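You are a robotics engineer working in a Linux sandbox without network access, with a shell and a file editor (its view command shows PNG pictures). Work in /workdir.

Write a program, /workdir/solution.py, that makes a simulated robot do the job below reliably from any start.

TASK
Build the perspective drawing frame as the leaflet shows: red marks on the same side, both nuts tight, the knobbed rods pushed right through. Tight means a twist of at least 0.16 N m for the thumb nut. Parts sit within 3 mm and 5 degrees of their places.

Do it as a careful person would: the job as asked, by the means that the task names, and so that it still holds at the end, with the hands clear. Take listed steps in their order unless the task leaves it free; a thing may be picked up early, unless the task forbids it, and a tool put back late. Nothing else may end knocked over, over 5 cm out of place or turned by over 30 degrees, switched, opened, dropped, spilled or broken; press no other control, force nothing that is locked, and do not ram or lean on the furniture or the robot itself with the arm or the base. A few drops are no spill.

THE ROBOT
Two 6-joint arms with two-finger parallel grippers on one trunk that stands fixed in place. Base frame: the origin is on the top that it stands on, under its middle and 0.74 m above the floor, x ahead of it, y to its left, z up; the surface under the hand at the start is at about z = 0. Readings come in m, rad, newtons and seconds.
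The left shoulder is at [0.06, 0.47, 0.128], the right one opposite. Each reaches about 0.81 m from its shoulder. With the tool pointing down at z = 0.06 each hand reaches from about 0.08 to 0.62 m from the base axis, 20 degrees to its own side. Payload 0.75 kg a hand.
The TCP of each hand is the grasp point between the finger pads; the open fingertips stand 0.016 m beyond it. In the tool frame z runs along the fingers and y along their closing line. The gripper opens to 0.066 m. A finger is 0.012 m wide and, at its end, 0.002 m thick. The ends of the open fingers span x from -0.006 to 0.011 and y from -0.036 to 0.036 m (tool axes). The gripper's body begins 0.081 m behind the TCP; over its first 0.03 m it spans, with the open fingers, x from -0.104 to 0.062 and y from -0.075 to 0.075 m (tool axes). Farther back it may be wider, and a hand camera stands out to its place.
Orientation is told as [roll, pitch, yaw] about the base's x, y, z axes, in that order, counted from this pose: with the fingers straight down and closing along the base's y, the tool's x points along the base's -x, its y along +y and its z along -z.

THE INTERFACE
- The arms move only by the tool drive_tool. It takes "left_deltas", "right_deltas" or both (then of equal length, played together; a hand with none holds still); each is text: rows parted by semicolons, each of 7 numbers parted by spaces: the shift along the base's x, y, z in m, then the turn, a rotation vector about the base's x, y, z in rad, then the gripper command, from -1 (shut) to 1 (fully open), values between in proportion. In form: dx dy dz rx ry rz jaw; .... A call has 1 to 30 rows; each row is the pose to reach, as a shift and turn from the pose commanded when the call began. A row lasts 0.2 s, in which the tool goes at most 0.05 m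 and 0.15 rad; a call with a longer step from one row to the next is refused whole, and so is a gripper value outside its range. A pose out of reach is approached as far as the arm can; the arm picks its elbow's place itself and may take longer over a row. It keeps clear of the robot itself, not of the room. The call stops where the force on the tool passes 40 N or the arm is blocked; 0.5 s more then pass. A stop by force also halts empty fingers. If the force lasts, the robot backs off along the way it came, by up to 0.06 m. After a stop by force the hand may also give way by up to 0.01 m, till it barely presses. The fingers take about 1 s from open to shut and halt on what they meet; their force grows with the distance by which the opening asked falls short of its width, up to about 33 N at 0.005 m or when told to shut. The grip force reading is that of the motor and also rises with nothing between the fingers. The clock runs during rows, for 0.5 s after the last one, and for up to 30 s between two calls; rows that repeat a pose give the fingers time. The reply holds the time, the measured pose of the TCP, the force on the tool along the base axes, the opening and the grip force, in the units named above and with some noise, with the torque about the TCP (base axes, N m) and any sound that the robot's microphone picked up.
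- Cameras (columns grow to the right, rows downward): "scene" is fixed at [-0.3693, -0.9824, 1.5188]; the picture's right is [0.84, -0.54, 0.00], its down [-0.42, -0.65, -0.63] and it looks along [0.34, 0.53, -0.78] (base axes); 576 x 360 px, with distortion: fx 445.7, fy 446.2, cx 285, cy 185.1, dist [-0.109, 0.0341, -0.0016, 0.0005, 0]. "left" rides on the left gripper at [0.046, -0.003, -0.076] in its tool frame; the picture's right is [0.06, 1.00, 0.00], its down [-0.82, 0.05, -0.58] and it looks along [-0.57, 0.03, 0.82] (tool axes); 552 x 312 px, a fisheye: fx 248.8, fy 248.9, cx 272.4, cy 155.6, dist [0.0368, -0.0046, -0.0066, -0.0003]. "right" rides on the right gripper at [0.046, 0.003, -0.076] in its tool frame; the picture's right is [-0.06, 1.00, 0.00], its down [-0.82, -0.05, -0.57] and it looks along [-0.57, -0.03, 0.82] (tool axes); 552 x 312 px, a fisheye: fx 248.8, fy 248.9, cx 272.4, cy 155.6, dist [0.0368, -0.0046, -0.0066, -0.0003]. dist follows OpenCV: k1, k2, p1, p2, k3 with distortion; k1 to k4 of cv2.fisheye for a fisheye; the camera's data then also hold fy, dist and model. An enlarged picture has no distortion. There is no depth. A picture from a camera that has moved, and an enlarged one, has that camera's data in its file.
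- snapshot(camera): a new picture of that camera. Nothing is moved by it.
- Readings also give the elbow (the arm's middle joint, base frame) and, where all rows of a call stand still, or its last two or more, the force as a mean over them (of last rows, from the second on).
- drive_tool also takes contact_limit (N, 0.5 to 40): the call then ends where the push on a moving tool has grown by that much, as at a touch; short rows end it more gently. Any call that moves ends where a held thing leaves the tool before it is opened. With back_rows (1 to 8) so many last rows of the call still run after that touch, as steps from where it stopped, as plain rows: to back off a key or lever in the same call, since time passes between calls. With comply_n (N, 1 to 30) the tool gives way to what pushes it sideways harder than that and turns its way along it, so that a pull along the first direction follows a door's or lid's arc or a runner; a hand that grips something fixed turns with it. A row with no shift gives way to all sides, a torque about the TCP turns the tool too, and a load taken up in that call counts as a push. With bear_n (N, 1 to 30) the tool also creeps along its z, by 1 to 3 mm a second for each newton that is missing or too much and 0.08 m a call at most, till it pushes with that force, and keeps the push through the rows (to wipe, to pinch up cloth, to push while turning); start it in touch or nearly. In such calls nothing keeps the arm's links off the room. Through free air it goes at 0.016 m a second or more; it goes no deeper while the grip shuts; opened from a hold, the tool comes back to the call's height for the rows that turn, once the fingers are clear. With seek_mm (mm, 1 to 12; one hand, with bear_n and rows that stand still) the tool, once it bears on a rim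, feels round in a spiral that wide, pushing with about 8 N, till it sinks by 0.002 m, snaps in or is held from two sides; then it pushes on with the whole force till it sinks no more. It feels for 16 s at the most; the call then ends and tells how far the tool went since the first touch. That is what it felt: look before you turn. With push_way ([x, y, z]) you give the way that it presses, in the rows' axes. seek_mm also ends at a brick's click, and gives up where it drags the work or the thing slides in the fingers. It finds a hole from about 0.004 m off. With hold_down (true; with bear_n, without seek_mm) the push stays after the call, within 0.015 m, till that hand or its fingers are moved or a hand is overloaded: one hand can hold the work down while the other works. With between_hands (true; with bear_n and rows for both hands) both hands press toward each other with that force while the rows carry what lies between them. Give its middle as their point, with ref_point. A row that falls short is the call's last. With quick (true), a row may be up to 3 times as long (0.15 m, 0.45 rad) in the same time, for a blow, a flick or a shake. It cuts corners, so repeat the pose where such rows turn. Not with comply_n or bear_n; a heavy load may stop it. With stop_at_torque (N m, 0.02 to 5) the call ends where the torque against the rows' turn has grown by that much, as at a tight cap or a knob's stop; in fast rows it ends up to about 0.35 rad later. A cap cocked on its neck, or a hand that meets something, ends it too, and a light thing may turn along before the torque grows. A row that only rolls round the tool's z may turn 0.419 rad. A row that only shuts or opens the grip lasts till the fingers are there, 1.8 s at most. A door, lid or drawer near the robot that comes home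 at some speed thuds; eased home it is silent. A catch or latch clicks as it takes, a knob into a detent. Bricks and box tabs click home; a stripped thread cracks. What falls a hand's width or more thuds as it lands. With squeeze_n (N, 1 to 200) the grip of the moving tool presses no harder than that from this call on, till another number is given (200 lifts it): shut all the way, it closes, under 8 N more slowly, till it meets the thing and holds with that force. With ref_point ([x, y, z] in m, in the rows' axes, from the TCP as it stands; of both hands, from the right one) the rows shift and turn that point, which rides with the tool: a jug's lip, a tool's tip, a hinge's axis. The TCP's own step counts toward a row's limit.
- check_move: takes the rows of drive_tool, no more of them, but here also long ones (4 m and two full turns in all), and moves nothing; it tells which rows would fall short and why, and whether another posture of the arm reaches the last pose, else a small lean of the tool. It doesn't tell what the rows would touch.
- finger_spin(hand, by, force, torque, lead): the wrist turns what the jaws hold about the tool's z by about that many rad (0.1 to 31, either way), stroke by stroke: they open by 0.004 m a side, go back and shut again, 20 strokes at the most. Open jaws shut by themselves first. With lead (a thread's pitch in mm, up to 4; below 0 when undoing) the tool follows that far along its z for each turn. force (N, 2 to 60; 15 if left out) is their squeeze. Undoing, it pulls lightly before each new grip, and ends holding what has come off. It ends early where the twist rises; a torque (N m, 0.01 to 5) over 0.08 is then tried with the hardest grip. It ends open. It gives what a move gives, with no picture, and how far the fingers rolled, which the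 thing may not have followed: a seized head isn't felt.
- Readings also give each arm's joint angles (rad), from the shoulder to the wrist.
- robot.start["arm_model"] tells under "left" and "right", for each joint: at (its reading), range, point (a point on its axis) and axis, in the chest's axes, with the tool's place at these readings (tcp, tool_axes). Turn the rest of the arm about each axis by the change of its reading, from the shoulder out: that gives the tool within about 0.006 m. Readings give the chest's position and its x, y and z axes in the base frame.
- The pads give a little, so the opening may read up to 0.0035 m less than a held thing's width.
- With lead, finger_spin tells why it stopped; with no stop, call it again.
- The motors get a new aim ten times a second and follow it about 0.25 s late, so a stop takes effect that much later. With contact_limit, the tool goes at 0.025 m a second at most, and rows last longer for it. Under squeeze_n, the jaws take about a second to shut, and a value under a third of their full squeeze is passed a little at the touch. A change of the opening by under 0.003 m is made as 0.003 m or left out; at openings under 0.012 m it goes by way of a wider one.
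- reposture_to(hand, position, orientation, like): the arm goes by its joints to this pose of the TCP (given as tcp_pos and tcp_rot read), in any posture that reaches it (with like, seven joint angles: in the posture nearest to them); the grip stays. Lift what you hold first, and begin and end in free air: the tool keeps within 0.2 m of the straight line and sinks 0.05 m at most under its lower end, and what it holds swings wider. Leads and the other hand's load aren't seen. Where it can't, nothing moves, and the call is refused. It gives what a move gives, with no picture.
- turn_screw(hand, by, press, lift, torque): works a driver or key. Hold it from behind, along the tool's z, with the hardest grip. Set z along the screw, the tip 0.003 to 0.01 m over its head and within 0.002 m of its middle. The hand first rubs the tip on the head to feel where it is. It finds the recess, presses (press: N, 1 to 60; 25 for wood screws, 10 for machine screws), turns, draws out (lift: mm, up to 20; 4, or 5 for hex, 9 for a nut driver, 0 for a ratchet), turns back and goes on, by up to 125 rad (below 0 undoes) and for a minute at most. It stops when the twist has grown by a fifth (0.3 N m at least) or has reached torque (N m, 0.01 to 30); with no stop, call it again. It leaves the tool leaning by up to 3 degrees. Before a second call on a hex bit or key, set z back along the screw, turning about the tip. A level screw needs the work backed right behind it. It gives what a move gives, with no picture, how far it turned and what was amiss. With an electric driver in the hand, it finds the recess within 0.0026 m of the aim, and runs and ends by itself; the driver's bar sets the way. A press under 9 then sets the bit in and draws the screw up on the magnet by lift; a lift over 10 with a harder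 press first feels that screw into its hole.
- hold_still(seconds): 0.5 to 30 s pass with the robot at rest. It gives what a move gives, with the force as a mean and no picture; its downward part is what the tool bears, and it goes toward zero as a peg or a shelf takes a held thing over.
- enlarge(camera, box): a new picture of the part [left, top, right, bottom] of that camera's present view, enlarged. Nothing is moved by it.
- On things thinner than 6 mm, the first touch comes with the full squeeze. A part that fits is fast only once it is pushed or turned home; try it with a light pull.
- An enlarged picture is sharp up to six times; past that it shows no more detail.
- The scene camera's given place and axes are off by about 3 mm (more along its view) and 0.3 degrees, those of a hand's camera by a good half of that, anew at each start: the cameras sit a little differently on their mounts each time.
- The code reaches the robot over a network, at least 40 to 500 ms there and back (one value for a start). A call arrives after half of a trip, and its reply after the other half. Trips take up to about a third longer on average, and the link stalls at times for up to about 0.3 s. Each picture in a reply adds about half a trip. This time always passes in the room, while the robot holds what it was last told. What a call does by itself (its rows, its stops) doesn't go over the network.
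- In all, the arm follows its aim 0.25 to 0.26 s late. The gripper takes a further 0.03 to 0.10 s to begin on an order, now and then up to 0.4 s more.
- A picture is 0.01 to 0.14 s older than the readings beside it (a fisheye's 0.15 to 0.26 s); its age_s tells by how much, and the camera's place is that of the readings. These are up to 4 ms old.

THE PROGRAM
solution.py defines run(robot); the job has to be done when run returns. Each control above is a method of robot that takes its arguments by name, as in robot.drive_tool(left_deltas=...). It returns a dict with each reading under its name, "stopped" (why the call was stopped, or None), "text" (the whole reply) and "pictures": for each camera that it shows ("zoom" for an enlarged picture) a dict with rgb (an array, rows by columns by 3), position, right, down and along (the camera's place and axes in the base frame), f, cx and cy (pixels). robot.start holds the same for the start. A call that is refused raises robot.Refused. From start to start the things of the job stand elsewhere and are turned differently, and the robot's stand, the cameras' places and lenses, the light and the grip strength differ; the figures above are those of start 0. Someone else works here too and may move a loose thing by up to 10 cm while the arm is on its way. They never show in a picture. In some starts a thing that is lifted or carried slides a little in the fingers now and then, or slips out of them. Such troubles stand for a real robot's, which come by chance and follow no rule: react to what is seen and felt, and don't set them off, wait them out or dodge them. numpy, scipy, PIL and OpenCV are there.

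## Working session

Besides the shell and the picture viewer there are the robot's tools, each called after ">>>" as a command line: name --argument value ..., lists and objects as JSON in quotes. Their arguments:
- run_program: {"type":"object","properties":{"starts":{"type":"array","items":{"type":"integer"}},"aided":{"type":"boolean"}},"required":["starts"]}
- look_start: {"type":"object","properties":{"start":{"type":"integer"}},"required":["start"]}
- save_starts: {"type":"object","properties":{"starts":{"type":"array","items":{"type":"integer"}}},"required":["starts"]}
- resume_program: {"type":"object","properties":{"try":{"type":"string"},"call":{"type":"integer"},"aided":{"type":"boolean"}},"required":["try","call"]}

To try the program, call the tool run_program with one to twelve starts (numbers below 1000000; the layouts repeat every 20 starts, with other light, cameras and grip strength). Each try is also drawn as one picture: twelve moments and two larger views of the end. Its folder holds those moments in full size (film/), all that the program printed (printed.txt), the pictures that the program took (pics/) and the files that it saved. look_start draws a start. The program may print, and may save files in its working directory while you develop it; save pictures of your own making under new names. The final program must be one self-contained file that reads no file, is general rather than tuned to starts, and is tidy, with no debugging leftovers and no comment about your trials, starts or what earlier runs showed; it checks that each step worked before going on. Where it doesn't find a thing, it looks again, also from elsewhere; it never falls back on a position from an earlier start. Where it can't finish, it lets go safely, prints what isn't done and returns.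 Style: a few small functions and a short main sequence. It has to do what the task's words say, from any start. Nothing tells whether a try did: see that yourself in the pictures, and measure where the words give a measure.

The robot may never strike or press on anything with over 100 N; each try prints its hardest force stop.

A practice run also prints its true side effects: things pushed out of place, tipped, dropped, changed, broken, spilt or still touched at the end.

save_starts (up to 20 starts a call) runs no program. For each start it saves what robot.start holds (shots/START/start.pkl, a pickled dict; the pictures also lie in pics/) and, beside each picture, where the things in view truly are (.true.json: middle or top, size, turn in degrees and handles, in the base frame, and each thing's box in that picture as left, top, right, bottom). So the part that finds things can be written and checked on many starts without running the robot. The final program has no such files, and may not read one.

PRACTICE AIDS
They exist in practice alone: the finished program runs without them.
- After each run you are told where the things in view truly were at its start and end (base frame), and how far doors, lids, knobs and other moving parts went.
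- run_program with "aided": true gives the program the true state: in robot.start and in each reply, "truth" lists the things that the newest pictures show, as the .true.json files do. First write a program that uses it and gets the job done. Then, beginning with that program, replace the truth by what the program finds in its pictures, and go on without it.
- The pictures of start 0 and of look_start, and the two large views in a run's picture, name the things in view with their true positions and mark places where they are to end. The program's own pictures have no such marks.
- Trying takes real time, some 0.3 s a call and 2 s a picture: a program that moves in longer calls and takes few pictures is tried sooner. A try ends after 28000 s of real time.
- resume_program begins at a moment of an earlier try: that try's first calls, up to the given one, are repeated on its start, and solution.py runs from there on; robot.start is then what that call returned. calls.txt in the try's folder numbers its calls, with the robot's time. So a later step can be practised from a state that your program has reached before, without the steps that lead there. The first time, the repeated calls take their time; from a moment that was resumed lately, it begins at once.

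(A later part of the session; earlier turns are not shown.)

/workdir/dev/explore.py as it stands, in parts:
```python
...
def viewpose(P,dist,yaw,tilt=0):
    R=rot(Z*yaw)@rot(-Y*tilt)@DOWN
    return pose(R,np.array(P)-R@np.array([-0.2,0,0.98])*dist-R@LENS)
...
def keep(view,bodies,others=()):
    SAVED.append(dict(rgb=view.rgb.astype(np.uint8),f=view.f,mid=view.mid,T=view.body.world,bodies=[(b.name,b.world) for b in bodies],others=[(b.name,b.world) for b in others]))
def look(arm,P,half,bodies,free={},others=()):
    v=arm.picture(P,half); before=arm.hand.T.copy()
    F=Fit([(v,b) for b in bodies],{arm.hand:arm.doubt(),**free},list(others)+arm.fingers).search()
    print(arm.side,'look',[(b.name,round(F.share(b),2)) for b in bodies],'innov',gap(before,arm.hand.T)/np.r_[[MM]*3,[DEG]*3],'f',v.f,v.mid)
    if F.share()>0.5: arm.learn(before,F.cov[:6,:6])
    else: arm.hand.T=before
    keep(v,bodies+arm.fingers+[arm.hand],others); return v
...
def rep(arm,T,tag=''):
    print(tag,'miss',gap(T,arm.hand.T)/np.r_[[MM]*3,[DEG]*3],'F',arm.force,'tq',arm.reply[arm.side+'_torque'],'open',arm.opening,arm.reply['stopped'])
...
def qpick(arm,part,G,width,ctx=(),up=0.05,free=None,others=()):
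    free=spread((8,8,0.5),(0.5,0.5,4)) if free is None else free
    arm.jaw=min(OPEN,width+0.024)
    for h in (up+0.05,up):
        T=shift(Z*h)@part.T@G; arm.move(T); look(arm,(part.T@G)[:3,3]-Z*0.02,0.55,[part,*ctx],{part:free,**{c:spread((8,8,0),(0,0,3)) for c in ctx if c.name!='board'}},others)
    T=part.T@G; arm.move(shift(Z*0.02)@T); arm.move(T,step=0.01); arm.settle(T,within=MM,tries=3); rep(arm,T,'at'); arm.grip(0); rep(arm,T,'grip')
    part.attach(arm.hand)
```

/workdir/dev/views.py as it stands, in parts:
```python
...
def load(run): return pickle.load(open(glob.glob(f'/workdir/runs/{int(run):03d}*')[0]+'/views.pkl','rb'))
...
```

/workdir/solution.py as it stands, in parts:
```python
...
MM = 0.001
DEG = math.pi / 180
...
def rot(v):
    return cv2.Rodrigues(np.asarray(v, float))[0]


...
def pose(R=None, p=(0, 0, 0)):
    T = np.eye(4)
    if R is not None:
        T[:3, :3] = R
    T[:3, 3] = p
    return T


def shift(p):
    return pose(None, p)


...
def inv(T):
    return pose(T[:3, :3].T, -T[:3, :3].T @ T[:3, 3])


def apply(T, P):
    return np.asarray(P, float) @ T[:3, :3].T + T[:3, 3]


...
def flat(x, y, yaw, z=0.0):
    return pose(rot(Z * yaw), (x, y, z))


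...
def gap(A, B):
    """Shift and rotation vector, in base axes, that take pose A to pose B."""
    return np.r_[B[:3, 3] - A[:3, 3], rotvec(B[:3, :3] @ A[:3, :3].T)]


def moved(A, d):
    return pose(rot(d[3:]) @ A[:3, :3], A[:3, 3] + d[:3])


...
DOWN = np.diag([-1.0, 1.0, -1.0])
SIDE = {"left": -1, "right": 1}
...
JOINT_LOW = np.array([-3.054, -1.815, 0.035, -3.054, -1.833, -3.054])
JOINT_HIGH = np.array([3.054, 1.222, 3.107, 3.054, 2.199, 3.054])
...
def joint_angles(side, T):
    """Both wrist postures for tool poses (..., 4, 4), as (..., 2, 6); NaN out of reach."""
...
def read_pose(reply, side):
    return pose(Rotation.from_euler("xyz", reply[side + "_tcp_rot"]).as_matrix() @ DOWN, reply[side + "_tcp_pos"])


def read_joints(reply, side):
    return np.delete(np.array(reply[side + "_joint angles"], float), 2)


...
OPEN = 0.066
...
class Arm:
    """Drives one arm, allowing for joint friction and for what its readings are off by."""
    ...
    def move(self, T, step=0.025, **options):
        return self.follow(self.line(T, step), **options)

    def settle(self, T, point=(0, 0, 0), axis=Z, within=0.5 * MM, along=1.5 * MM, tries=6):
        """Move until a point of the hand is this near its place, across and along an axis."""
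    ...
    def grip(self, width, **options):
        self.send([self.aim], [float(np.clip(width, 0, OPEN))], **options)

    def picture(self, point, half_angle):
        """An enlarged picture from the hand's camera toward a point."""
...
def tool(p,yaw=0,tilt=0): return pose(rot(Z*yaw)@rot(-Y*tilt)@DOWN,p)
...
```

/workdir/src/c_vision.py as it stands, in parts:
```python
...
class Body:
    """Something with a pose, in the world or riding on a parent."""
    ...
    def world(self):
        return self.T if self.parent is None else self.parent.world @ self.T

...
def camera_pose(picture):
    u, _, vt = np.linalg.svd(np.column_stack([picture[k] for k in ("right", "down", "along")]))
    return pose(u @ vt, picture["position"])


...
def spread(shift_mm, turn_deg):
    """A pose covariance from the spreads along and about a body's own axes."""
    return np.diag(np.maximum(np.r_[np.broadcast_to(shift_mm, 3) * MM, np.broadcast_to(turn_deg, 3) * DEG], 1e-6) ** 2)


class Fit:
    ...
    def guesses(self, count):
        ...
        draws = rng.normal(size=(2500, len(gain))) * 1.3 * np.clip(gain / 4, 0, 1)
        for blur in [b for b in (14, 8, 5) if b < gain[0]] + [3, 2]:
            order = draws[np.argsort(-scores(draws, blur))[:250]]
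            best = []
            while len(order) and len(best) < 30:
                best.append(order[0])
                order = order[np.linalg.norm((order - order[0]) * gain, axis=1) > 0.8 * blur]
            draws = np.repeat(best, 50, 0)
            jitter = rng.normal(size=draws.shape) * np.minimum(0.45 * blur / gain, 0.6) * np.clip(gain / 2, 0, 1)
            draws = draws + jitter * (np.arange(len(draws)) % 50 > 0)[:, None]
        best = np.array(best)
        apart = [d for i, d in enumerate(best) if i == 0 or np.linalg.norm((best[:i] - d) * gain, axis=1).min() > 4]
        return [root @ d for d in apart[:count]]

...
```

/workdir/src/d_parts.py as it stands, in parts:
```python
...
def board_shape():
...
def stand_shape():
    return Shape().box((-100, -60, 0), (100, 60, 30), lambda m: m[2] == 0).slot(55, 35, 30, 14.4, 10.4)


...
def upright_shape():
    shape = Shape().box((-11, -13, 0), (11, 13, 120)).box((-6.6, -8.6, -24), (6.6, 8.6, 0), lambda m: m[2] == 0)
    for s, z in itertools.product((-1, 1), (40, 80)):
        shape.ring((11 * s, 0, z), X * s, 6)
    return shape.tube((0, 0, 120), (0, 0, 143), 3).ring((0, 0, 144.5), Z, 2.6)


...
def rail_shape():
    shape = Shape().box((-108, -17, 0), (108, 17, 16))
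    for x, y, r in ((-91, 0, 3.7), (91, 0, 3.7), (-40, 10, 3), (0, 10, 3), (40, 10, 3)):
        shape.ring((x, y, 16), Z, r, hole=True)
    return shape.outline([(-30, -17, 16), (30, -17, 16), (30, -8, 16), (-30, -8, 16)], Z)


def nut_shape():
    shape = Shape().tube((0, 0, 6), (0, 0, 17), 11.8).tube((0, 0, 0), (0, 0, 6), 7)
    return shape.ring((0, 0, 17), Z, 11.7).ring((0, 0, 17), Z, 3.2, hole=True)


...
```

```bash
cd /workdir && cat src/d_parts.py src/e_arm.py dev/mk.sh dev/log.py dev/explore.py dev/x2.py dev/base.py dev/views.py
```

```text
# ---------------------------------------------------------------- the parts (millimetres)

def board_shape():
    shape = Shape().box((-120, -100, 8), (120, 100, 25), lambda m: m[1] == 100 and m[2] > 20 or (m[2], m[1]) == (25, 0))
    shape.box((-120, 40, 25), (120, 100, 37), lambda m: m[2] == 25 and m[1] != 40)
    for s in (-1, 1):
        shape.line((120 * s, -100, 25), (120 * s, 40, 25), Z, X * s).slot(91 * s, 65, 37, 14, 18)
    for x in (-40, 0, 40):
        shape.ring((x, 75, 37), Z, 4.2, hole=True)
    return shape.slot(0, -75, 25, 14.4, 10.4)


def stand_shape():
    return Shape().box((-100, -60, 0), (100, 60, 30), lambda m: m[2] == 0).slot(55, 35, 30, 14.4, 10.4)


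def rest_shape():
    shape = Shape().box((-85, -45, 0), (85, 45, 4), lambda m: m[2] < 4)
    for s in (-1, 1):
        shape.box((76 * s - 4, -45, 4), (76 * s + 4, 45, 23), lambda m: m[2] == 4)
    return shape


def upright_shape():
    shape = Shape().box((-11, -13, 0), (11, 13, 120)).box((-6.6, -8.6, -24), (6.6, 8.6, 0), lambda m: m[2] == 0)
    for s, z in itertools.product((-1, 1), (40, 80)):
        shape.ring((11 * s, 0, z), X * s, 6)
    return shape.tube((0, 0, 120), (0, 0, 143), 3).ring((0, 0, 144.5), Z, 2.6)


def rod_shape():
    shape = Shape().tube((0, 0, 5), (0, 0, 153), 2.5)
    return shape.tube((0, 0, 0), (0, 0, 5), 0.8, 2.5).tube((0, 0, 153), (0, 0, 158), 2.5, 0.8)


def rail_shape():
    shape = Shape().box((-108, -17, 0), (108, 17, 16))
    for x, y, r in ((-91, 0, 3.7), (91, 0, 3.7), (-40, 10, 3), (0, 10, 3), (40, 10, 3)):
        shape.ring((x, y, 16), Z, r, hole=True)
    return shape.outline([(-30, -17, 16), (30, -17, 16), (30, -8, 16), (-30, -8, 16)], Z)


def nut_shape():
    shape = Shape().tube((0, 0, 6), (0, 0, 17), 11.8).tube((0, 0, 0), (0, 0, 6), 7)
    return shape.ring((0, 0, 17), Z, 11.7).ring((0, 0, 17), Z, 3.2, hole=True)


def knobbed_shape():
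    shape = Shape().tube((0, 0, 5), (0, 0, 212), 2.5).tube((0, 0, 0), (0, 0, 5), 0.8, 2.5)
    return shape.tube((0, 0, 212), (0, 0, 230), 7.5).ring((0, 0, 212), -Z, 7.5, walls=True).ring((0, 0, 230), Z, 7.3, walls=True)


def post_shape():
    shape = Shape().box((-11, -8, 0), (11, 8, 47)).box((-6.9, -4.9, -14), (6.9, 4.9, 0), lambda m: m[2] == 0)
    return shape.slot(0, 0, 47, 12.6, 5.8)


def peep_shape():
    shape = Shape().box((-6, -2.5, 0), (6, 2.5, 24), lambda m: m[2] == 24)
    shape.solid(np.vstack([circle((0, y, 40), Y, 18, 16) for y in (-2.5, 2.5)]))
    for s in (-1, 1):
        shape.ring((0, 2.5 * s, 40), Y * s, 18, walls=True)
    return shape


def finger_shape(sign):
    """One finger, with its pad in the plane y = 0 of the tool."""
    rings = ((16, -6, 6, 3), (-30, -10, 14, 22), (-81, -16, 24, 42))
    return Shape().solid([(x, y * sign, z) for z, x0, x1, thick in rings for x in (x0, x1) for y in (0, thick)])


# ---------------------------------------------------------------- one arm

OPEN = 0.066
DEAD_BAND = np.array([3.5, 11.0, 6.5, 3.0, 3.0, 6.0]) * MM


class Trouble(Exception):
    """A step did not work out."""


class Arm:
    """Drives one arm, allowing for joint friction and for what its readings are off by."""

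    def __init__(self, robot, side):
        self.robot, self.side = robot, side
        self.hand = Body(side + " hand")
        self.fingers = [Body("finger", finger_shape(s), parent=self.hand) for s in (-1, 1)]
        self.error = np.zeros(13)
        self.cov = np.diag(np.r_[np.array([1.5, 1.5, 1.5, 2, 2, 2, 0.8, 0.8, 0.8, 0.8]) * DEG, [2 * MM] * 3] ** 2)
        self.aim = read_pose(robot.start, side)
        self.mount = inv(self.aim) @ camera_pose(robot.start["pictures"][side])
        self.q = read_joints(robot.start, side)
        self.sag, self.band, self.way = np.zeros(6), DEAD_BAND.copy(), np.zeros(6)
        self.jaw, self.held = OPEN, None
        self.update(robot.start)

    def nearest(self, T):
        both = joint_angles(self.side, T)
        return both[np.argmin(np.abs(both - self.q).sum(1))]

    def update(self, reply):
        self.reply, self.opening = reply, reply[self.side + "_opening"]
        self.force = np.array(reply[self.side + "_force"], float)
        self.set_reading(read_pose(reply, self.side), read_joints(reply, self.side))
        for finger, s in zip(self.fingers, (-1, 1)):
            finger.T = shift(Y * s * self.opening / 2)

    def set_reading(self, T, joints):
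        before, self.q = self.q, joints
        exact = self.nearest(T)
        if np.abs(exact - joints).max() < 0.03:
            self.q = exact
        self.cov[:6, :6] += np.eye(6) * (0.12 * DEG) ** 2 * norm(self.q - before)
        self.hand.T = self.true_pose(self.q) @ inv(arm_frames(self.side, self.q)[0]) @ T

    def error_basis(self, q):
        """Joint errors for each unknown: six offsets, and sag in step with the hand's weight."""
        T, points, axes = arm_frames(self.side, q)
        load = (np.cross(apply(T, -0.1 * Z) - points, -Z) * axes).sum(1) / (1, 0.4, 0.3, 0.1, 0.1, 1)
        return np.hstack([np.eye(6), np.diag(load)[:, 1:5]])

    def true_joints(self, q):
        return q + self.error_basis(q) @ self.error[:10]

    def true_pose(self, q):
        T = arm_frames(self.side, self.true_joints(q))[0]
        return T @ shift(self.error[10:])

    def joints_for(self, T):
        """The joint readings at which the hand truly has this pose."""
        true = self.nearest(T @ shift(-self.error[10:]))
        if np.isnan(true).any():
            raise Trouble(f"a pose is out of the {self.side} arm's reach")
        return true - self.error_basis(true) @ self.error[:10]

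    def pose_rates(self):
        R = self.hand.T[:3, :3]
        rates = block_diag(R.T, R.T) @ jacobian(self.side, self.true_joints(self.q)) @ self.error_basis(self.q)
        return np.hstack([rates, np.eye(6)[:, :3]])

    def doubt(self):
        rates = self.pose_rates()
        return rates @ self.cov @ rates.T + spread(0.3, 0.06)

    def learn(self, before, cov):
        """Take in the hand pose that a fit found, starting from before, and its covariance."""
        seen = self.hand.T
        self.hand.T = before
        rates, doubt = self.pose_rates(), self.doubt()
        gain = self.cov @ rates.T @ np.linalg.inv(doubt)
        self.error = self.error + gain @ gap(np.eye(4), inv(before) @ seen)
        self.cov = self.cov - gain @ (doubt - cov) @ gain.T
        self.hand.T = seen

    def send(self, poses, jaws=None, **options):
        """Play commanded poses, in as many calls as they need. Returns why it stopped, if it did."""
        jaws = [self.jaw] * len(poses) if jaws is None else jaws
        rows, last = [], self.aim
        for T, jaw in zip(poses, jaws):
            d = gap(last, T)
            count = int(max(norm(d[:3]) / 0.045, norm(d[3:]) / 0.14)) + 1
            rows += [(moved(last, d * (k + 1) / count), jaw) for k in range(count)]
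            last = T
        for first in range(0, len(rows), 30):
            batch = rows[first:first + 30]
            text = "; ".join(" ".join(f"{v:.5f}" for v in (*gap(self.aim, T), jaw / OPEN * 2 - 1)) for T, jaw in batch)
            self.update(self.robot.drive_tool(**{self.side + "_deltas": text}, **options))
            self.aim, self.jaw = batch[-1]
            if self.reply["stopped"]:
                self.forget_aim()
                return self.reply["stopped"]
        return None

    def forget_aim(self):
        self.aim, self.way = arm_frames(self.side, self.q - self.sag)[0], np.zeros(6)

    def follow(self, joints, free=True, rest=1, **options):
        """Go through joint readings, leading each joint by its dead band in the way that it turns."""
        lead = np.clip(self.nearest(self.aim) + self.sag - self.q, -1.5 * self.band, 1.5 * self.band)
        last, start, way, poses = self.q.copy(), self.q.copy(), np.zeros(6), []
        for q in joints:
            turning = np.abs(q - last) > 0.6 * MM
            way[turning], last[turning] = np.sign(q - last)[turning], q[turning]
            lead = np.where(way * lead < self.band * np.abs(way), way * self.band, lead)
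            poses.append(arm_frames(self.side, q + lead - self.sag)[0])
        stopped = self.send(poses + poses[-1:] * rest, **options)
        if free and not stopped:
            miss = np.clip(self.q - joints[-1], -0.02, 0.02) * (np.abs(self.q - start) > 4 * MM) * np.abs(way)
            self.sag += 0.5 * miss
            self.band = np.clip(self.band - 0.2 * miss * way, 0.5 * DEAD_BAND, 2 * DEAD_BAND)
        return stopped

    def line(self, T, step=0.025):
        d = gap(self.hand.T, T)
        count = int(max(norm(d[:3]) / step, norm(d[3:]) / (4 * step))) + 1
        shares = [(k + 1) / count for k in range(count - 1)] + [1 - 0.3 / count, 1.0]
        return [self.joints_for(moved(self.hand.T, d * s)) for s in shares]

    def move(self, T, step=0.025, **options):
        return self.follow(self.line(T, step), **options)

    def settle(self, T, point=(0, 0, 0), axis=Z, within=0.5 * MM, along=1.5 * MM, tries=6):
        """Move until a point of the hand is this near its place, across and along an axis."""
        for _ in range(tries):
            miss = apply(T, point) - apply(self.hand.T, point)
            if norm(np.cross(miss, axis)) < within and abs(miss @ axis) < along and norm(gap(self.hand.T, T)[3:]) < DEG:
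                return True
            self.move(T, rest=0)
        return False

    def grip(self, width, **options):
        self.send([self.aim], [float(np.clip(width, 0, OPEN))], **options)

    def picture(self, point, half_angle):
        """An enlarged picture from the hand's camera toward a point."""
        ray = unit(apply(inv(self.hand.T @ self.mount), point))
        lens = self.robot.start["pictures"][self.side]
        height, width = lens["rgb"].shape[:2]
        u, v = unit(ray[:2]) * angle(ray, Z) * lens["f"] + (lens["cx"], lens["cy"])
        half = half_angle * lens["f"]
        u, v = np.clip(u, half, width - half), np.clip(v, 4, height - 4)
        tall = min(half, v, height - v)
        box = [int(round(k)) for k in (u - half, v - tall, u + half, v + tall)]
        picture = self.robot.enlarge(camera=self.side, box=box)["pictures"]["zoom"]
        read = camera_pose(picture) @ inv(self.mount)
        self.set_reading(read, self.q)
        return View(picture, self.hand, read)
#!/bin/bash
cd /workdir; cat src/[a-y]_*.py dev/log.py dev/explore.py "$@" > solution.py; python3 -m py_compile solution.py

import pickle, time
class Log:
    def __init__(s,robot):
        s.robot=robot; s.log=[]; s.start=s.last=robot.start; s.Refused=robot.Refused; s.add('start',{},robot.start)
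    def add(s,name,kw,r):
        d={k:v for k,v in r.items() if k!='pictures'}
        d['pictures']={c:{k:v for k,v in p.items() if k!='rgb'} for c,p in r.get('pictures',{}).items()}
        s.log.append((name,kw,d))
        if 'left_tcp_pos' in r: s.last=r
    def __getattr__(s,name):
        f=getattr(s.robot,name)
        def g(**kw):
            r=f(**kw); s.add(name,kw,r); return r
        return g
    def save(s): pickle.dump(s.log,open('log.pkl','wb'))
def text(rows): return "; ".join(" ".join(f"{v:.5f}" for v in r) for r in rows)
def tool(p,yaw=0,tilt=0): return pose(rot(Z*yaw)@rot(-Y*tilt)@DOWN,p)
np.set_printoptions(precision=1,suppress=True,linewidth=200)

def truth(L,name,k=0):
    t=[x for x in L.start['truth'] if x['name']==name] if isinstance(L.start['truth'],list) else [x for x in L.start['truth']['things'] if x['name']==name]
    return t[k]
def tflat(L,name,k=0,z=0):
    t=truth(L,name,k); return flat(t['centre'][0],t['centre'][1],t['yaw']*DEG,z)
def viewpose(P,dist,yaw,tilt=0):
    R=rot(Z*yaw)@rot(-Y*tilt)@DOWN
    return pose(R,np.array(P)-R@np.array([-0.2,0,0.98])*dist-R@LENS)
SAVED=[]
def keep(view,bodies,others=()):
    SAVED.append(dict(rgb=view.rgb.astype(np.uint8),f=view.f,mid=view.mid,T=view.body.world,bodies=[(b.name,b.world) for b in bodies],others=[(b.name,b.world) for b in others]))
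def look(arm,P,half,bodies,free={},others=()):
    v=arm.picture(P,half); before=arm.hand.T.copy()
    F=Fit([(v,b) for b in bodies],{arm.hand:arm.doubt(),**free},list(others)+arm.fingers).search()
    print(arm.side,'look',[(b.name,round(F.share(b),2)) for b in bodies],'innov',gap(before,arm.hand.T)/np.r_[[MM]*3,[DEG]*3],'f',v.f,v.mid)
    if F.share()>0.5: arm.learn(before,F.cov[:6,:6])
    else: arm.hand.T=before
    keep(v,bodies+arm.fingers+[arm.hand],others); return v
def scene(L,P,half):
    p=L.start['pictures']['scene']; q=apply(inv(camera_pose(p)),P); uv=cv2.projectPoints(q[None],np.zeros(3),np.zeros(3),np.array([[p['f'],0,p['cx']],[0,p['fy'],p['cy']],[0,0,1]]),p['dist'])[0].ravel()
    w=half/q[2]*p['f']; box=[int(max(0,uv[0]-w)),int(max(0,uv[1]-w*.62)),int(min(575,uv[0]+w)),int(min(359,uv[1]+w*.62))]
    v=View(L.enlarge(camera='scene',box=box)['pictures']['zoom']); keep(v,[]); return v
def rep(arm,T,tag=''):
    print(tag,'miss',gap(T,arm.hand.T)/np.r_[[MM]*3,[DEG]*3],'F',arm.force,'tq',arm.reply[arm.side+'_torque'],'open',arm.opening,arm.reply['stopped'])
def run(robot):
    L=Log(robot)
    try: main(L)
    finally:
        L.save(); pickle.dump(SAVED,open('views.pkl','wb'))
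def qpick(arm,part,G,width,ctx=(),up=0.05,free=None,others=()):
    free=spread((8,8,0.5),(0.5,0.5,4)) if free is None else free
    arm.jaw=min(OPEN,width+0.024)
    for h in (up+0.05,up):
        T=shift(Z*h)@part.T@G; arm.move(T); look(arm,(part.T@G)[:3,3]-Z*0.02,0.55,[part,*ctx],{part:free,**{c:spread((8,8,0),(0,0,3)) for c in ctx if c.name!='board'}},others)
    T=part.T@G; arm.move(shift(Z*0.02)@T); arm.move(T,step=0.01); arm.settle(T,within=MM,tries=3); rep(arm,T,'at'); arm.grip(0); rep(arm,T,'grip')
    part.attach(arm.hand)
def main(L):
    a,b=Arm(L,'left'),Arm(L,'right')
    board=Body('board',board_shape(),flat(.309,.025,-92*DEG))
    stand=Body('stand',stand_shape(),flat(.238,.304,-106*DEG))
    b.move(tool([0.25,-0.3,0.28],0.7))
    P=[0.309,0.05,0.03]; a.move(viewpose(P,0.33,-0.9,0.2)); look(a,P,0.55,[board])
    P=[0.238,0.304,0.05]; a.move(viewpose(P,0.32,-0.9,0.0)); look(a,P,0.55,[stand],{stand:spread((8,8,0),(0,0,3))})
    up=Body('upright',upright_shape(),stand.T@shift((-0.005,0.035,0.03)))
    G=pose(rot(Z*math.pi/2)@DOWN,(0,0,0.095))
    qpick(a,up,G,0.022,[stand],0.06,spread((2,2,0.3),(1,1,1)))
    T0=a.hand.T.copy()
    a.move(shift(Z*0.05)@T0,step=0.01); rep(a,shift(Z*0.05)@T0,'lift'); look(a,up.world[:3,3],0.3,[up],{up:spread(2,2)},[stand]); print(up.T)
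    a.move(shift(Z*0.17)@T0)
    a.move(tool([0.3,0.1,0.3],-1.0,0.5)); a.move(tool([0.25,0.0,0.28],-1.6,1.3)); scene(L,up.world[:3,3],0.045); scene(L,apply(up.world,Z*0.06),0.12)
    P=apply(up.world,-Z*0.02)
    b.move(viewpose(P,0.16,1.0,1.0)); v=b.picture(P,0.22); keep(v,[up])
    b.move(tool([0.25,-0.3,0.28],0.7))
    a.move(tool([0.3,0.1,0.3],-1.0,0.5)); a.move(tool([0.25,0.0,0.28],-0.3,0.0));  scene(L,up.world[:3,3],0.045)
    # try the near socket
    goal=board.T@shift((-0.091,0.065,0.037))
    T=shift(Z*0.06)@goal@inv(up.T); a.move(shift(Z*0.1)@T); a.move(T)
    look(a,goal[:3,3],0.45,[up,board],{up:spread(2,2)},[up]); 
    for hgt in (0.035,0.027):
        T=shift(Z*hgt)@goal@inv(up.T); a.move(T,step=0.01); print(a.settle(T,apply(up.T,-Z*0.024))); look(a,goal[:3,3],0.3,[up,board],{up:spread(1,1)},[up]); print(gap(shift(Z*hgt)@goal,up.world)*1e3)
    T=shift(Z*0.026)@goal@inv(up.T); print(a.settle(T,apply(up.T,-Z*0.024),within=0.3*MM)); scene(L,goal[:3,3],0.035)
    for hgt in (0.022,0.018,0.012,0.006,0,-0.005):
        T=shift(Z*hgt)@goal@inv(up.T); a.move(T,free=False); print(hgt,gap(goal,up.world)*1e3,a.force)
        if up.world[2,3]-goal[2,3]>hgt+0.008: break
    scene(L,goal[:3,3],0.035)
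    a.grip(0.045); a.move(shift(Z*0.12)@a.hand.T); a.move(tool([0.25,0.3,0.28],-0.7))
    # rail
    P=[0.309,0.0,0.03]; b.move(viewpose(P,0.33,0.9,0.2)); look(b,P,0.55,[board])
    rail=Body('rail',rail_shape(),flat(.132,-.128,-95*DEG))
    qpick(b,rail,pose(rot(Z*math.pi)@DOWN,(0.066,0,0.021)),0.034)
    b.move(shift(Z*0.05)@b.hand.T); look(b,rail.world[:3,3],0.6,[rail],{rail:spread(3,3)}); print(rail.T)
    b.move(tool([0.2,-0.2,0.25],1.4)); b.move(tool([0.25,-0.05,0.33],1.4,1.45)); look(b,rail.world[:3,3],0.6,[rail],{rail:spread(3,3)}); print(rail.T)
    P=rail.world[:3,3]
    for d,yaw,tilt in ((0.24,-1.6,1.1),(0.16,-1.3,1.2)):
        a.jaw=OPEN; a.move(viewpose(P,d,yaw,tilt)); v=a.picture(P,0.5); keep(v,[rail]); v=a.picture(P,0.2); keep(v,[rail])
import sys,types,glob,time; sys.path.insert(0,'/workdir/dev')
from util import *; from draw import *
S=types.ModuleType('S'); exec(compile(''.join(open(f).read() for f in sorted(glob.glob('/workdir/src/[a-y]_*.py'))),'sol','exec'),S.__dict__)
globals().update({k:v for k,v in S.__dict__.items() if not k.startswith('__')})
np.set_printoptions(precision=2,suppress=True,linewidth=200)
U=np.r_[[MM]*3,[DEG]*3]
def dims(mk,D,items,keys,iters=5):
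    """items: (view, body, free, others)"""
    for it in range(iters):
        H=np.zeros((len(keys),)*2); g=np.zeros(len(keys)); sh=mk(D); alts=[mk({**D,key:D[key]+1e-2}) for key in keys]
        for v,body,free,others in items:
            body.shape=sh
            F=Fit([(v,body)],free,others).refine((4,3,2,2))
            t=edge_points(v,body,others); pts,px,n,d=image_edges(v,body,t)
            off,w=nearest_edges(edge_strength(v,px,n,d,6 if it<2 else 3),4 if it<2 else 2); w=w*t[:,9]/(1+(off/(4 if it<2 else 1.5))**2)**2
            eye=apply(inv(body.world),v.eye); L0=sh.edges(eye)
            a,b=L0[:,:3],L0[:,3:6]; u=b-a
            s=np.clip(((t[:,None,:3]-a)*u).sum(-1)/(u*u).sum(-1),0,1); dist=np.linalg.norm(a+s[...,None]*u-t[:,None,:3],axis=-1)+1e-3*(1-np.abs(t[:,3:6]@unit(u).T)); k=dist.argmin(1); s=s[np.arange(len(k)),k][:,None]
            J=[]
            for alt in alts:
                L1=alt.edges(eye)
                if len(L1)!=len(L0): J.append(np.zeros(len(k))); continue
                P1=L1[k,:3]*(1-s)+L1[k,3:6]*s; P0=L0[k,:3]*(1-s)+L0[k,3:6]*s
                J.append(((v.project(apply(body.world,P1))-v.project(apply(body.world,P0)))*n).sum(1)/1e-2)
            J=np.array(J).T
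            K=(pixel_rates(v,body,pts,list(free))*n[:,:,None]).sum(1); A=np.linalg.inv(K.T@(K*w[:,None])+F.prior); B=J.T@(K*w[:,None])
            H+=J.T@(J*w[:,None])-B@A@B.T; g+=J.T@(w*off)-B@A@K.T@(w*off)
        dl=np.linalg.solve(H+np.eye(len(keys))*0.3,g)
        for key,x in zip(keys,dl): D[key]=round(D[key]+x,3)
    for it in items: it[1].shape=mk(D)
    print({k:(round(float(D[k]),2),round(float(s),2)) for k,s in zip(keys,np.sqrt(np.diag(np.linalg.inv(H+np.eye(len(keys))*0.01))))})
from base import *
def mkview(d):
    T=d['T']; return View(dict(rgb=d['rgb'],f=d['f'],cx=d['mid'][0],cy=d['mid'][1],position=T[:3,3],right=T[:3,0],down=T[:3,1],along=T[:3,2]))
def bodies_of(lst):
    out=[]; k=-1
    for n,T in lst:
        w=n.split()[0]
        if n=='finger': sh=finger_shape(k); k=-k
        elif w+'_shape' in S.__dict__: sh=S.__dict__[w+'_shape']()
        else: sh=None
        out.append(Body(n,sh,T))
    return out
def load(run): return pickle.load(open(glob.glob(f'/workdir/runs/{int(run):03d}*')[0]+'/views.pkl','rb'))
def render(d,scale=1):
    v=mkview(d); bs=[b for b in bodies_of(d['bodies']) if b.shape]; ot=[b for b in bodies_of(d['others']) if b.shape]
    im=draw(S,v,[b for b in bs if b.name!='finger'],bs+ot,scale)
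    for b in bs:
        if b.name=='finger':
            for P in b.shape.corners:
                px=(v.project(apply(b.world,P))*scale).astype(np.int32); cv2.polylines(im,[cv2.convexHull(px)],True,(255,200,0),1)
    return im
if __name__=='__main__':
    V=load(sys.argv[1]); scale=float(sys.argv[2]); cols=int(sys.argv[3]); idx=[int(k) for k in sys.argv[4:]] or range(len(V)); ims=[]
    for k in idx:
        im=render(V[k],scale); cv2.putText(im,str(k%len(V))+' '+V[k].get('tag',''),(3,14),0,0.5,(0,255,255),1); ims.append(im)
    grid(ims,'/workdir/v/a.png',cols); print(len(V))
```

```bash
cd /workdir && ls runs runs/008*/ runs/008*/pics && cat start0/pics/000_scene.json | head -50; python3 -c "
import json
t=json.load(open('shots/1/pics/000_scene.true.json'))
print(json.dumps(t)[:5000])
"; cat dev/draw.py dev/util.py dev/mont.py
```

```text
runs:
002_start1
003_start13
004_start1
005_start1
006_start1
007_start1
008_start1

runs/008_start1/:
calls.txt
film
film.png
log.pkl
pics
printed.txt
solution.py
views.pkl

runs/008_start1/pics:
000_left.json
000_left.png
000_right.json
000_right.png
000_scene.json
000_scene.png
004_zoom.json
004_zoom.png
006_zoom.json
006_zoom.png
009_zoom.json
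009_zoom.png
011_zoom.json
011_zoom.png
017_zoom.json
017_zoom.png
023_zoom.json
023_zoom.png
024_zoom.json
024_zoom.png
026_zoom.json
026_zoom.png
{"position": [-0.3693, -0.9824, 1.5188], "right": [0.8432, -0.5376, 0.0], "down": [-0.4172, -0.6544, -0.6306], "along": [0.339, 0.5317, -0.7761], "f": 445.7, "cx": 285.0, "cy": 185.1, "fy": 446.2, "dist": [-0.109, 0.0341, -0.0016, 0.0005, 0], "model": "radial", "age_s": 0.04}{"time_s": 0.0, "things": [{"name": "weighted base board", "centre": [0.309, 0.025, 0.019], "size": [0.24, 0.2, 0.037], "yaw": -92.0, "tilt": 0, "foot_top_z": [0.0, 0.037], "box": [272, 189, 403, 269]}, {"name": "drilled upright", "centre": [0.291, 0.362, 0.09], "size": [0.022, 0.026, 0.168], "yaw": -106.0, "tilt": 0, "foot_top_z": [0.006, 0.175], "box": [238, 128, 250, 180]}, {"name": "drilled upright", "centre": [0.273, 0.299, 0.09], "size": [0.022, 0.026, 0.168], "yaw": -106.0, "tilt": 0, "foot_top_z": [0.006, 0.175], "box": [246, 136, 260, 189]}, {"name": "plain grid rod", "centre": [0.222, 0.384, 0.085], "size": [0.005, 0.005, 0.158], "yaw": -106.0, "tilt": 2, "foot_top_z": [0.006, 0.164], "box": [216, 136, 222, 182]}, {"name": "plain grid rod", "centre": [0.21, 0.341, 0.085], "size": [0.005, 0.005, 0.158], "yaw": -106.0, "tilt": 2, "foot_top_z": [0.006, 0.164], "box": [221, 141, 227, 188]}, {"name": "plain grid rod", "centre": [0.198, 0.297, 0.085], "size": [0.005, 0.005, 0.158], "yaw": -106.0, "tilt": 2, "foot_top_z": [0.006, 0.164], "box": [227, 147, 233, 195]}, {"name": "sight post", "centre": [0.371, 0.189, 0.031], "size": [0.022, 0.016, 0.061], "yaw": 121.0, "tilt": 0, "foot_top_z": [0.0, 0.061], "box": [303, 177, 312, 200]}, {"name": "peep sight", "centre": [0.187, 0.25, 0.043], "size": [0.036, 0.005, 0.058], "yaw": -106.0, "tilt": 0, "foot_top_z":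 [0.014, 0.072], "box": [234, 186, 241, 203]}, {"name": "knobbed grid rod", "centre": [0.221, -0.251, 0.02], "size": [0.015, 0.015, 0.23], "yaw": 164.0, "tilt": 90, "foot_top_z": [0.013, 0.028], "box": [374, 261, 460, 340]}, {"name": "knobbed grid rod", "centre": [0.269, -0.264, 0.02], "size": [0.015, 0.015, 0.23], "yaw": 164.0, "tilt": 90, "foot_top_z": [0.013, 0.028], "box": [393, 255, 477, 326]}, {"name": "head rail", "centre": [0.132, -0.128, 0.008], "size": [0.216, 0.034, 0.016], "yaw": -95.0, "tilt": 0, "foot_top_z": [0.0, 0.016], "box": [289, 257, 379, 329]}, {"name": "thumb nut", "centre": [0.346, -0.181, 0.009], "size": [0.024, 0.024, 0.017], "yaw": 34.0, "tilt": 0, "foot_top_z": [0.0, 0.017], "box": [412, 253, 424, 264]}, {"name": "thumb nut", "centre": [0.368, -0.232, 0.009], "size": [0.024, 0.024, 0.017], "yaw": -156.0, "tilt": 0, "foot_top_z": [0.0, 0.017], "box": [438, 259, 450, 270]}, {"name": "notched rest", "centre": [0.246, -0.254, 0.012], "size": [0.17, 0.09, 0.023], "yaw": -106.0, "tilt": 0, "foot_top_z": [0.0, 0.023], "box": [374, 260, 470, 336]}, {"name": "drilled stand", "centre": [0.238, 0.304, 0.015], "size": [0.2, 0.12, 0.03], "yaw": -106.0, "tilt": 0, "foot_top_z": [0.0, 0.03], "box": [212, 174, 278, 220]}, {"name": "leaflet", "centre": [0.583, 0.017, 0.133], "size": [0.42, 0.193, 0.265], "yaw": -90.0, "tilt": 0, "foot_top_z": [0.0, 0.265], "box": [327, 86, 492, 241]}]}
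import cv2,numpy as np
def draw(S,view,bodies,others=(),scale=1,col=(0,255,0)):
    im=np.ascontiguousarray(view.rgb[...,::-1].astype(np.uint8))
    if scale!=1: im=cv2.resize(im,None,fx=scale,fy=scale,interpolation=cv2.INTER_CUBIC if scale>1 else cv2.INTER_AREA)
    for b in bodies:
        t=S.edge_points(view,b,others)
        if not len(t): continue
        pts,px,n,d=S.image_edges(view,b,t)
        off,w=S.nearest_edges(S.edge_strength(view,px,n,d,2),1.2)
        for p,o,k in zip(px,off,w):
            q=(p+0.5)*scale-0.5
            c=col if k>0 and abs(o)<1.3 else (0,0,255)
            cv2.circle(im,(int(round(q[0])),int(round(q[1]))),1 if scale>1.2 else 0,c,-1)
    return im
def grid(ims,out,cols):
    h=max(i.shape[0] for i in ims); w=max(i.shape[1] for i in ims); L=[]
    for i in ims:
        c=np.zeros((h,w,3),np.uint8); c[:i.shape[0],:i.shape[1]]=i; L.append(c)
    while len(L)%cols: L.append(np.zeros_like(L[0]))
    cv2.imwrite(out,np.vstack([np.hstack(L[i:i+cols]) for i in range(0,len(L),cols)]))
import json,cv2,numpy as np,glob,pickle,os
def loadpic(f):
    f=f[:-4] if f.endswith('.png') else f
    p=json.load(open(f+'.json'))
    for k in ('position','right','down','along','dist'):
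        if k in p: p[k]=np.array(p[k],float)
    p['rgb']=cv2.imread(f+'.png')[...,::-1].copy(); p['file']=f
    return p
def ray(p,u,v):
    return p['along']+p['right']*(u-p['cx'])/p['f']+p['down']*(v-p['cy'])/p['f']
def onz(p,u,v,z):
    d=ray(p,u,v); return p['position']+d*(z-p['position'][2])/d[2]
import sys,cv2,numpy as np,os
def mont(files,out,cols=3,scale=1.0):
    ims=[cv2.imread(f) for f in files]
    h=max(i.shape[0] for i in ims); w=max(i.shape[1] for i in ims)
    L=[]
    for f,i in zip(files,ims):
        c=np.zeros((h,w,3),np.uint8); c[:i.shape[0],:i.shape[1]]=i
        c=cv2.resize(c,None,fx=scale,fy=scale,interpolation=cv2.INTER_CUBIC if scale>1 else cv2.INTER_AREA)
        cv2.putText(c,os.path.basename(f)[:-4],(4,14),0,0.5,(0,255,255),1); L.append(c)
    while len(L)%cols: L.append(np.zeros_like(L[0]))
    cv2.imwrite(out,np.vstack([np.hstack(L[i:i+cols]) for i in range(0,len(L),cols)]))
if __name__=='__main__':
    mont(sys.argv[4:],sys.argv[1],int(sys.argv[2]),float(sys.argv[3]))
```

View /workdir/start0/pics/000_scene.png

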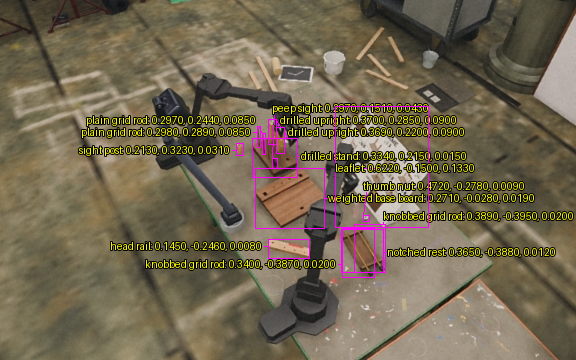

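```bash
cd /workdir && sed -i 's/slot(55, 35, 30/slot(60, 35, 30/' src/d_parts.py && sed -i 's|np.minimum(0.45 \* blur / gain, 0.6)|np.minimum(0.45 * blur / (gain + 1e-9), 0.6)|' src/c_vision.py && cat >> dev/explore.py <<'EOF'
import traceback
def section(f,*a):
    try: f(*a)
    except Exception: traceback.print_exc(); print('FAILED',f.__name__, traceback.format_exc()[-400:])
EOF
cat > dev/mock.py <<'EOF'
"""Kinematic stand-in for the robot: checks reach and code only."""
from base import *
import pickle,json,copy
class Mock:
    class Refused(Exception): pass
    def __init__(s,start):
        s.start=pickle.load(open(f'/workdir/shots/{start}/start.pkl','rb'))
        s.start['truth']=json.load(open(f'/workdir/shots/{start}/pics/000_scene.true.json'))['things']
        s.T={k:read_pose(s.start,k) for k in SIDE}; s.q={k:read_joints(s.start,k) for k in SIDE}; s.jaw={k:OPEN for k in SIDE}; s.time=0; s.calls=0; s.shots=0
        s.mount={k:inv(s.T[k])@camera_pose(s.start['pictures'][k]) for k in SIDE}
    def reply(s):
        r=dict(stopped=None,text='',pictures={},time=s.time); s.calls+=1
        for k in SIDE:
            r[k+'_tcp_pos']=s.T[k][:3,3]; r[k+'_tcp_rot']=Rotation.from_matrix(s.T[k][:3,:3]@DOWN).as_euler('xyz'); r[k+'_joint angles']=np.insert(s.q[k],2,0)
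            r[k+'_opening']=s.jaw[k]; r[k+'_force']=[0,0,0]; r[k+'_torque']=[0,0,0]; r[k+'_grasp_force']=0
        return r
    def drive_tool(s,**kw):
        for k in SIDE:
            if k+'_deltas' in kw:
                rows=np.array([[float(x) for x in r.split()] for r in kw[k+'_deltas'].split(';')]); T0=s.T[k]
                for r in rows:
                    T=moved(T0,r[:6]); both=joint_angles(k,T); q=both[np.argmin(np.abs(both-s.q[k]).sum(1))]
                    if np.isnan(q).any() or (q<JOINT_LOW).any() or (q>JOINT_HIGH).any() or np.abs(q-s.q[k]).max()>0.5: print('MOCK bad row',k,T[:3,3]*1e3,q,s.q[k])
                    if not np.isnan(q).any(): s.q[k]=q
                    s.T[k]=T
                s.jaw[k]=(rows[-1,6]+1)/2*OPEN
        s.time+=0.2*len(rows)+0.7
        return s.reply()
    def enlarge(s,camera,box):
        s.shots+=1
        C=s.T[camera]@s.mount[camera] if camera in SIDE else camera_pose(s.start['pictures']['scene'])
        return dict(pictures=dict(zoom=dict(rgb=np.zeros((64,64,3),np.uint8),f=50,cx=32,cy=32,position=C[:3,3],right=C[:3,0],down=C[:3,1],along=C[:3,2])))
    def __getattr__(s,n): return lambda **kw:s.reply()
if __name__=='__main__':
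    import os; os.chdir('/tmp'); G={}; exec(compile(open('/workdir/solution.py').read(),'/workdir/solution.py','exec'),G); m=Mock(int(sys.argv[1])); G['run'](m); print(m.time,m.calls,m.shots)
EOF
cat > dev/x3.py <<'EOF'
def main(L):
    a,b=Arm(L,'left'),Arm(L,'right')
    board=Body('board',board_shape(),flat(.309,.025,-92*DEG))
    stand=Body('stand',stand_shape(),flat(.238,.304,-106*DEG))
    b.move(tool([0.25,-0.3,0.28],0.7))
    P=[0.309,0.05,0.03]; a.move(viewpose(P,0.33,-0.9,0.2)); look(a,P,0.55,[board])
    P=[0.238,0.304,0.05]; a.move(viewpose(P,0.32,-0.9,0.0)); look(a,P,0.55,[stand],{stand:spread((8,8,0),(0,0,3))})
    def upright():
        up=Body('upright',upright_shape(),stand.T@shift((-0.005,0.035,0.03)))
        G=pose(rot(Z*math.pi/2)@DOWN,(0,0,0.095))
        qpick(a,up,G,0.022,[stand],0.06,spread((2,2,0.3),(1,1,1)))
        T0=a.hand.T.copy()
        a.move(shift(Z*0.05)@T0,step=0.01); rep(a,shift(Z*0.05)@T0,'lift'); look(a,up.world[:3,3],0.3,[up],{up:spread(2,2)},[stand])
        a.move(shift(Z*0.13)@T0)
        goal=board.T@shift((-0.091,0.065,0.037))
        T=shift(Z*0.06)@goal@inv(up.T); a.move(shift(Z*0.03)@T); a.move(T)
        look(a,goal[:3,3],0.45,[up,board],{up:spread(2,2)},[up]); 
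        for hgt in (0.035,0.027):
            T=shift(Z*hgt)@goal@inv(up.T); a.move(T,step=0.01); print(a.settle(T,apply(up.T,-Z*0.024))); look(a,goal[:3,3],0.3,[up,board],{up:spread(1,1)},[up]); print(gap(shift(Z*hgt)@goal,up.world)*1e3)
        T=shift(Z*0.026)@goal@inv(up.T); print(a.settle(T,apply(up.T,-Z*0.024),within=0.3*MM))
        P=goal[:3,3]+Z*0.01; b.move(viewpose(P,0.19,1.4,1.1)); v=b.picture(P,0.15); keep(v,[up])
        for hgt in (0.022,0.018,0.012,0.006,0,-0.005):
            T=shift(Z*hgt)@goal@inv(up.T); a.move(T,free=False); print(hgt,gap(goal,up.world)*1e3,a.force)
            if up.world[2,3]-goal[2,3]>hgt+0.008: break
        v=b.picture(P,0.15); keep(v,[])
        a.grip(0.045); a.move(shift(Z*0.1)@a.hand.T); v=b.picture(P,0.15); keep(v,[]); b.move(tool([0.25,-0.3,0.28],0.7)); a.move(tool([0.25,0.3,0.28],-0.7))
    section(upright)
    def rail():
        P=[0.309,0.0,0.03]; b.move(viewpose(P,0.33,0.9,0.2)); look(b,P,0.55,[board])
        rail=Body('rail',rail_shape(),flat(.132,-.128,-95*DEG))
        qpick(b,rail,pose(rot(Z*math.pi)@DOWN,(0.066,0,0.021)),0.034); T0=b.hand.T.copy()
        b.move(shift(Z*0.05)@b.hand.T); look(b,rail.world[:3,3],0.6,[rail],{rail:spread(3,3)}); print(rail.T*1e3)
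        b.move(tool([0.2,-0.2,0.2],1.4)); b.move(tool([0.3,-0.1,0.3],1.4,1.45)); look(b,rail.world[:3,3],0.6,[rail],{rail:spread(3,3)}); print(rail.T*1e3)
        P=rail.world[:3,3]
        a.jaw=OPEN; a.move(viewpose(P,0.24,-1.5,1.2)); v=a.picture(P,0.5); keep(v,[]); v=a.picture(P,0.2); keep(v,[])
        b.move(tool([0.2,-0.2,0.2],1.4)); b.move(shift(Z*0.03)@T0); b.move(T0,step=0.01); b.grip(0.06); b.move(shift(Z*0.15)@T0)
    section(rail)
    def nut():
        nut=Body('nut',nut_shape(),flat(.346,-.181,0))
        qpick(b,nut,pose(rot(Z*0.8)@DOWN,(0,0,0.022)),0.024,free=spread((8,8,0.3),0)); T0=b.hand.T.copy()
        b.move(shift(Z*0.1)@b.hand.T); look(b,nut.world[:3,3],0.3,[nut],{nut:spread(3,3)}); print(nut.T*1e3)
        b.move(tool([0.3,-0.1,0.3],1.4,1.45)); P=nut.world[:3,3]
        a.move(viewpose(P,0.14,-1.5,1.4)); v=a.picture(P,0.17); keep(v,[])
        b.move(shift(Z*0.1)@T0); b.move(shift(Z*0.03)@T0); b.move(T0,step=0.01); b.grip(0.06); b.move(shift(Z*0.15)@T0)
        a.move(tool([0.25,0.3,0.28],-0.7))
    section(nut)
    def push():
        b.jaw=0; P=apply(board.T,(0.15,-0.07,0.028)); b.move(tool(P+Z*0.1,0.8)); b.move(tool(P,0.8)); b.move(tool(apply(board.T,(0.02,-0.1,0.028)),0.8),step=0.01,free=False); print(b.force,b.reply['stopped'])
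        b.move(shift((0,-0.02,0.15))@b.hand.T)
    section(push)
EOF
dev/mk.sh dev/x3.py && python3 dev/mock.py 1 2>&1 | grep -v "look\|^ *\[" | tail -30
```

```text
at miss [-0.4 -0.4 -0.3  0.1  0.  -0.4] F [0. 0. 0.] tq [0, 0, 0] open 0.04600002 None
grip miss [-0.4 -0.4 -0.3  0.1  0.  -0.4] F [0. 0. 0.] tq [0, 0, 0] open 0.0 None
lift miss [ 0.4 -0.3  4.8 -0.5 -0.6 -0. ] F [0. 0. 0.] tq [0, 0, 0] open 0.0 None
False
False
False
0.022 [-1.6  0.1 17.9  6.9  6.1  1.7] [0. 0. 0.]
0.018 [ 0.2  0.6 19.1 -1.4 -1.2 -0.8] [0. 0. 0.]
0.012 [-1.6  0.2  7.9  6.9  6.   1.7] [0. 0. 0.]
0.006 [ 0.2  0.6  7.1 -1.4 -1.2 -0.8] [0. 0. 0.]
0 [-1.7  0.3 -4.1  6.9  6.   1.7] [0. 0. 0.]
-0.005 [ 0.2  0.6 -3.9 -1.4 -1.2 -0.8] [0. 0. 0.]
at miss [ 0.6 -0.6 -0.7 -0.1  0.  -0.4] F [0. 0. 0.] tq [0, 0, 0] open 0.05800014 None
grip miss [ 0.6 -0.6 -0.7 -0.1  0.  -0.4] F [0. 0. 0.] tq [0, 0, 0] open 0.0 None
at miss [ 2.8  0.9  4.5  0.4 -0.6 -0.3] F [0. 0. 0.] tq [0, 0, 0] open 0.048000150000000005 None
grip miss [ 2.8  0.9  4.5  0.4 -0.6 -0.3] F [0. 0. 0.] tq [0, 0, 0] open 0.0 None
152.7 79 22
```

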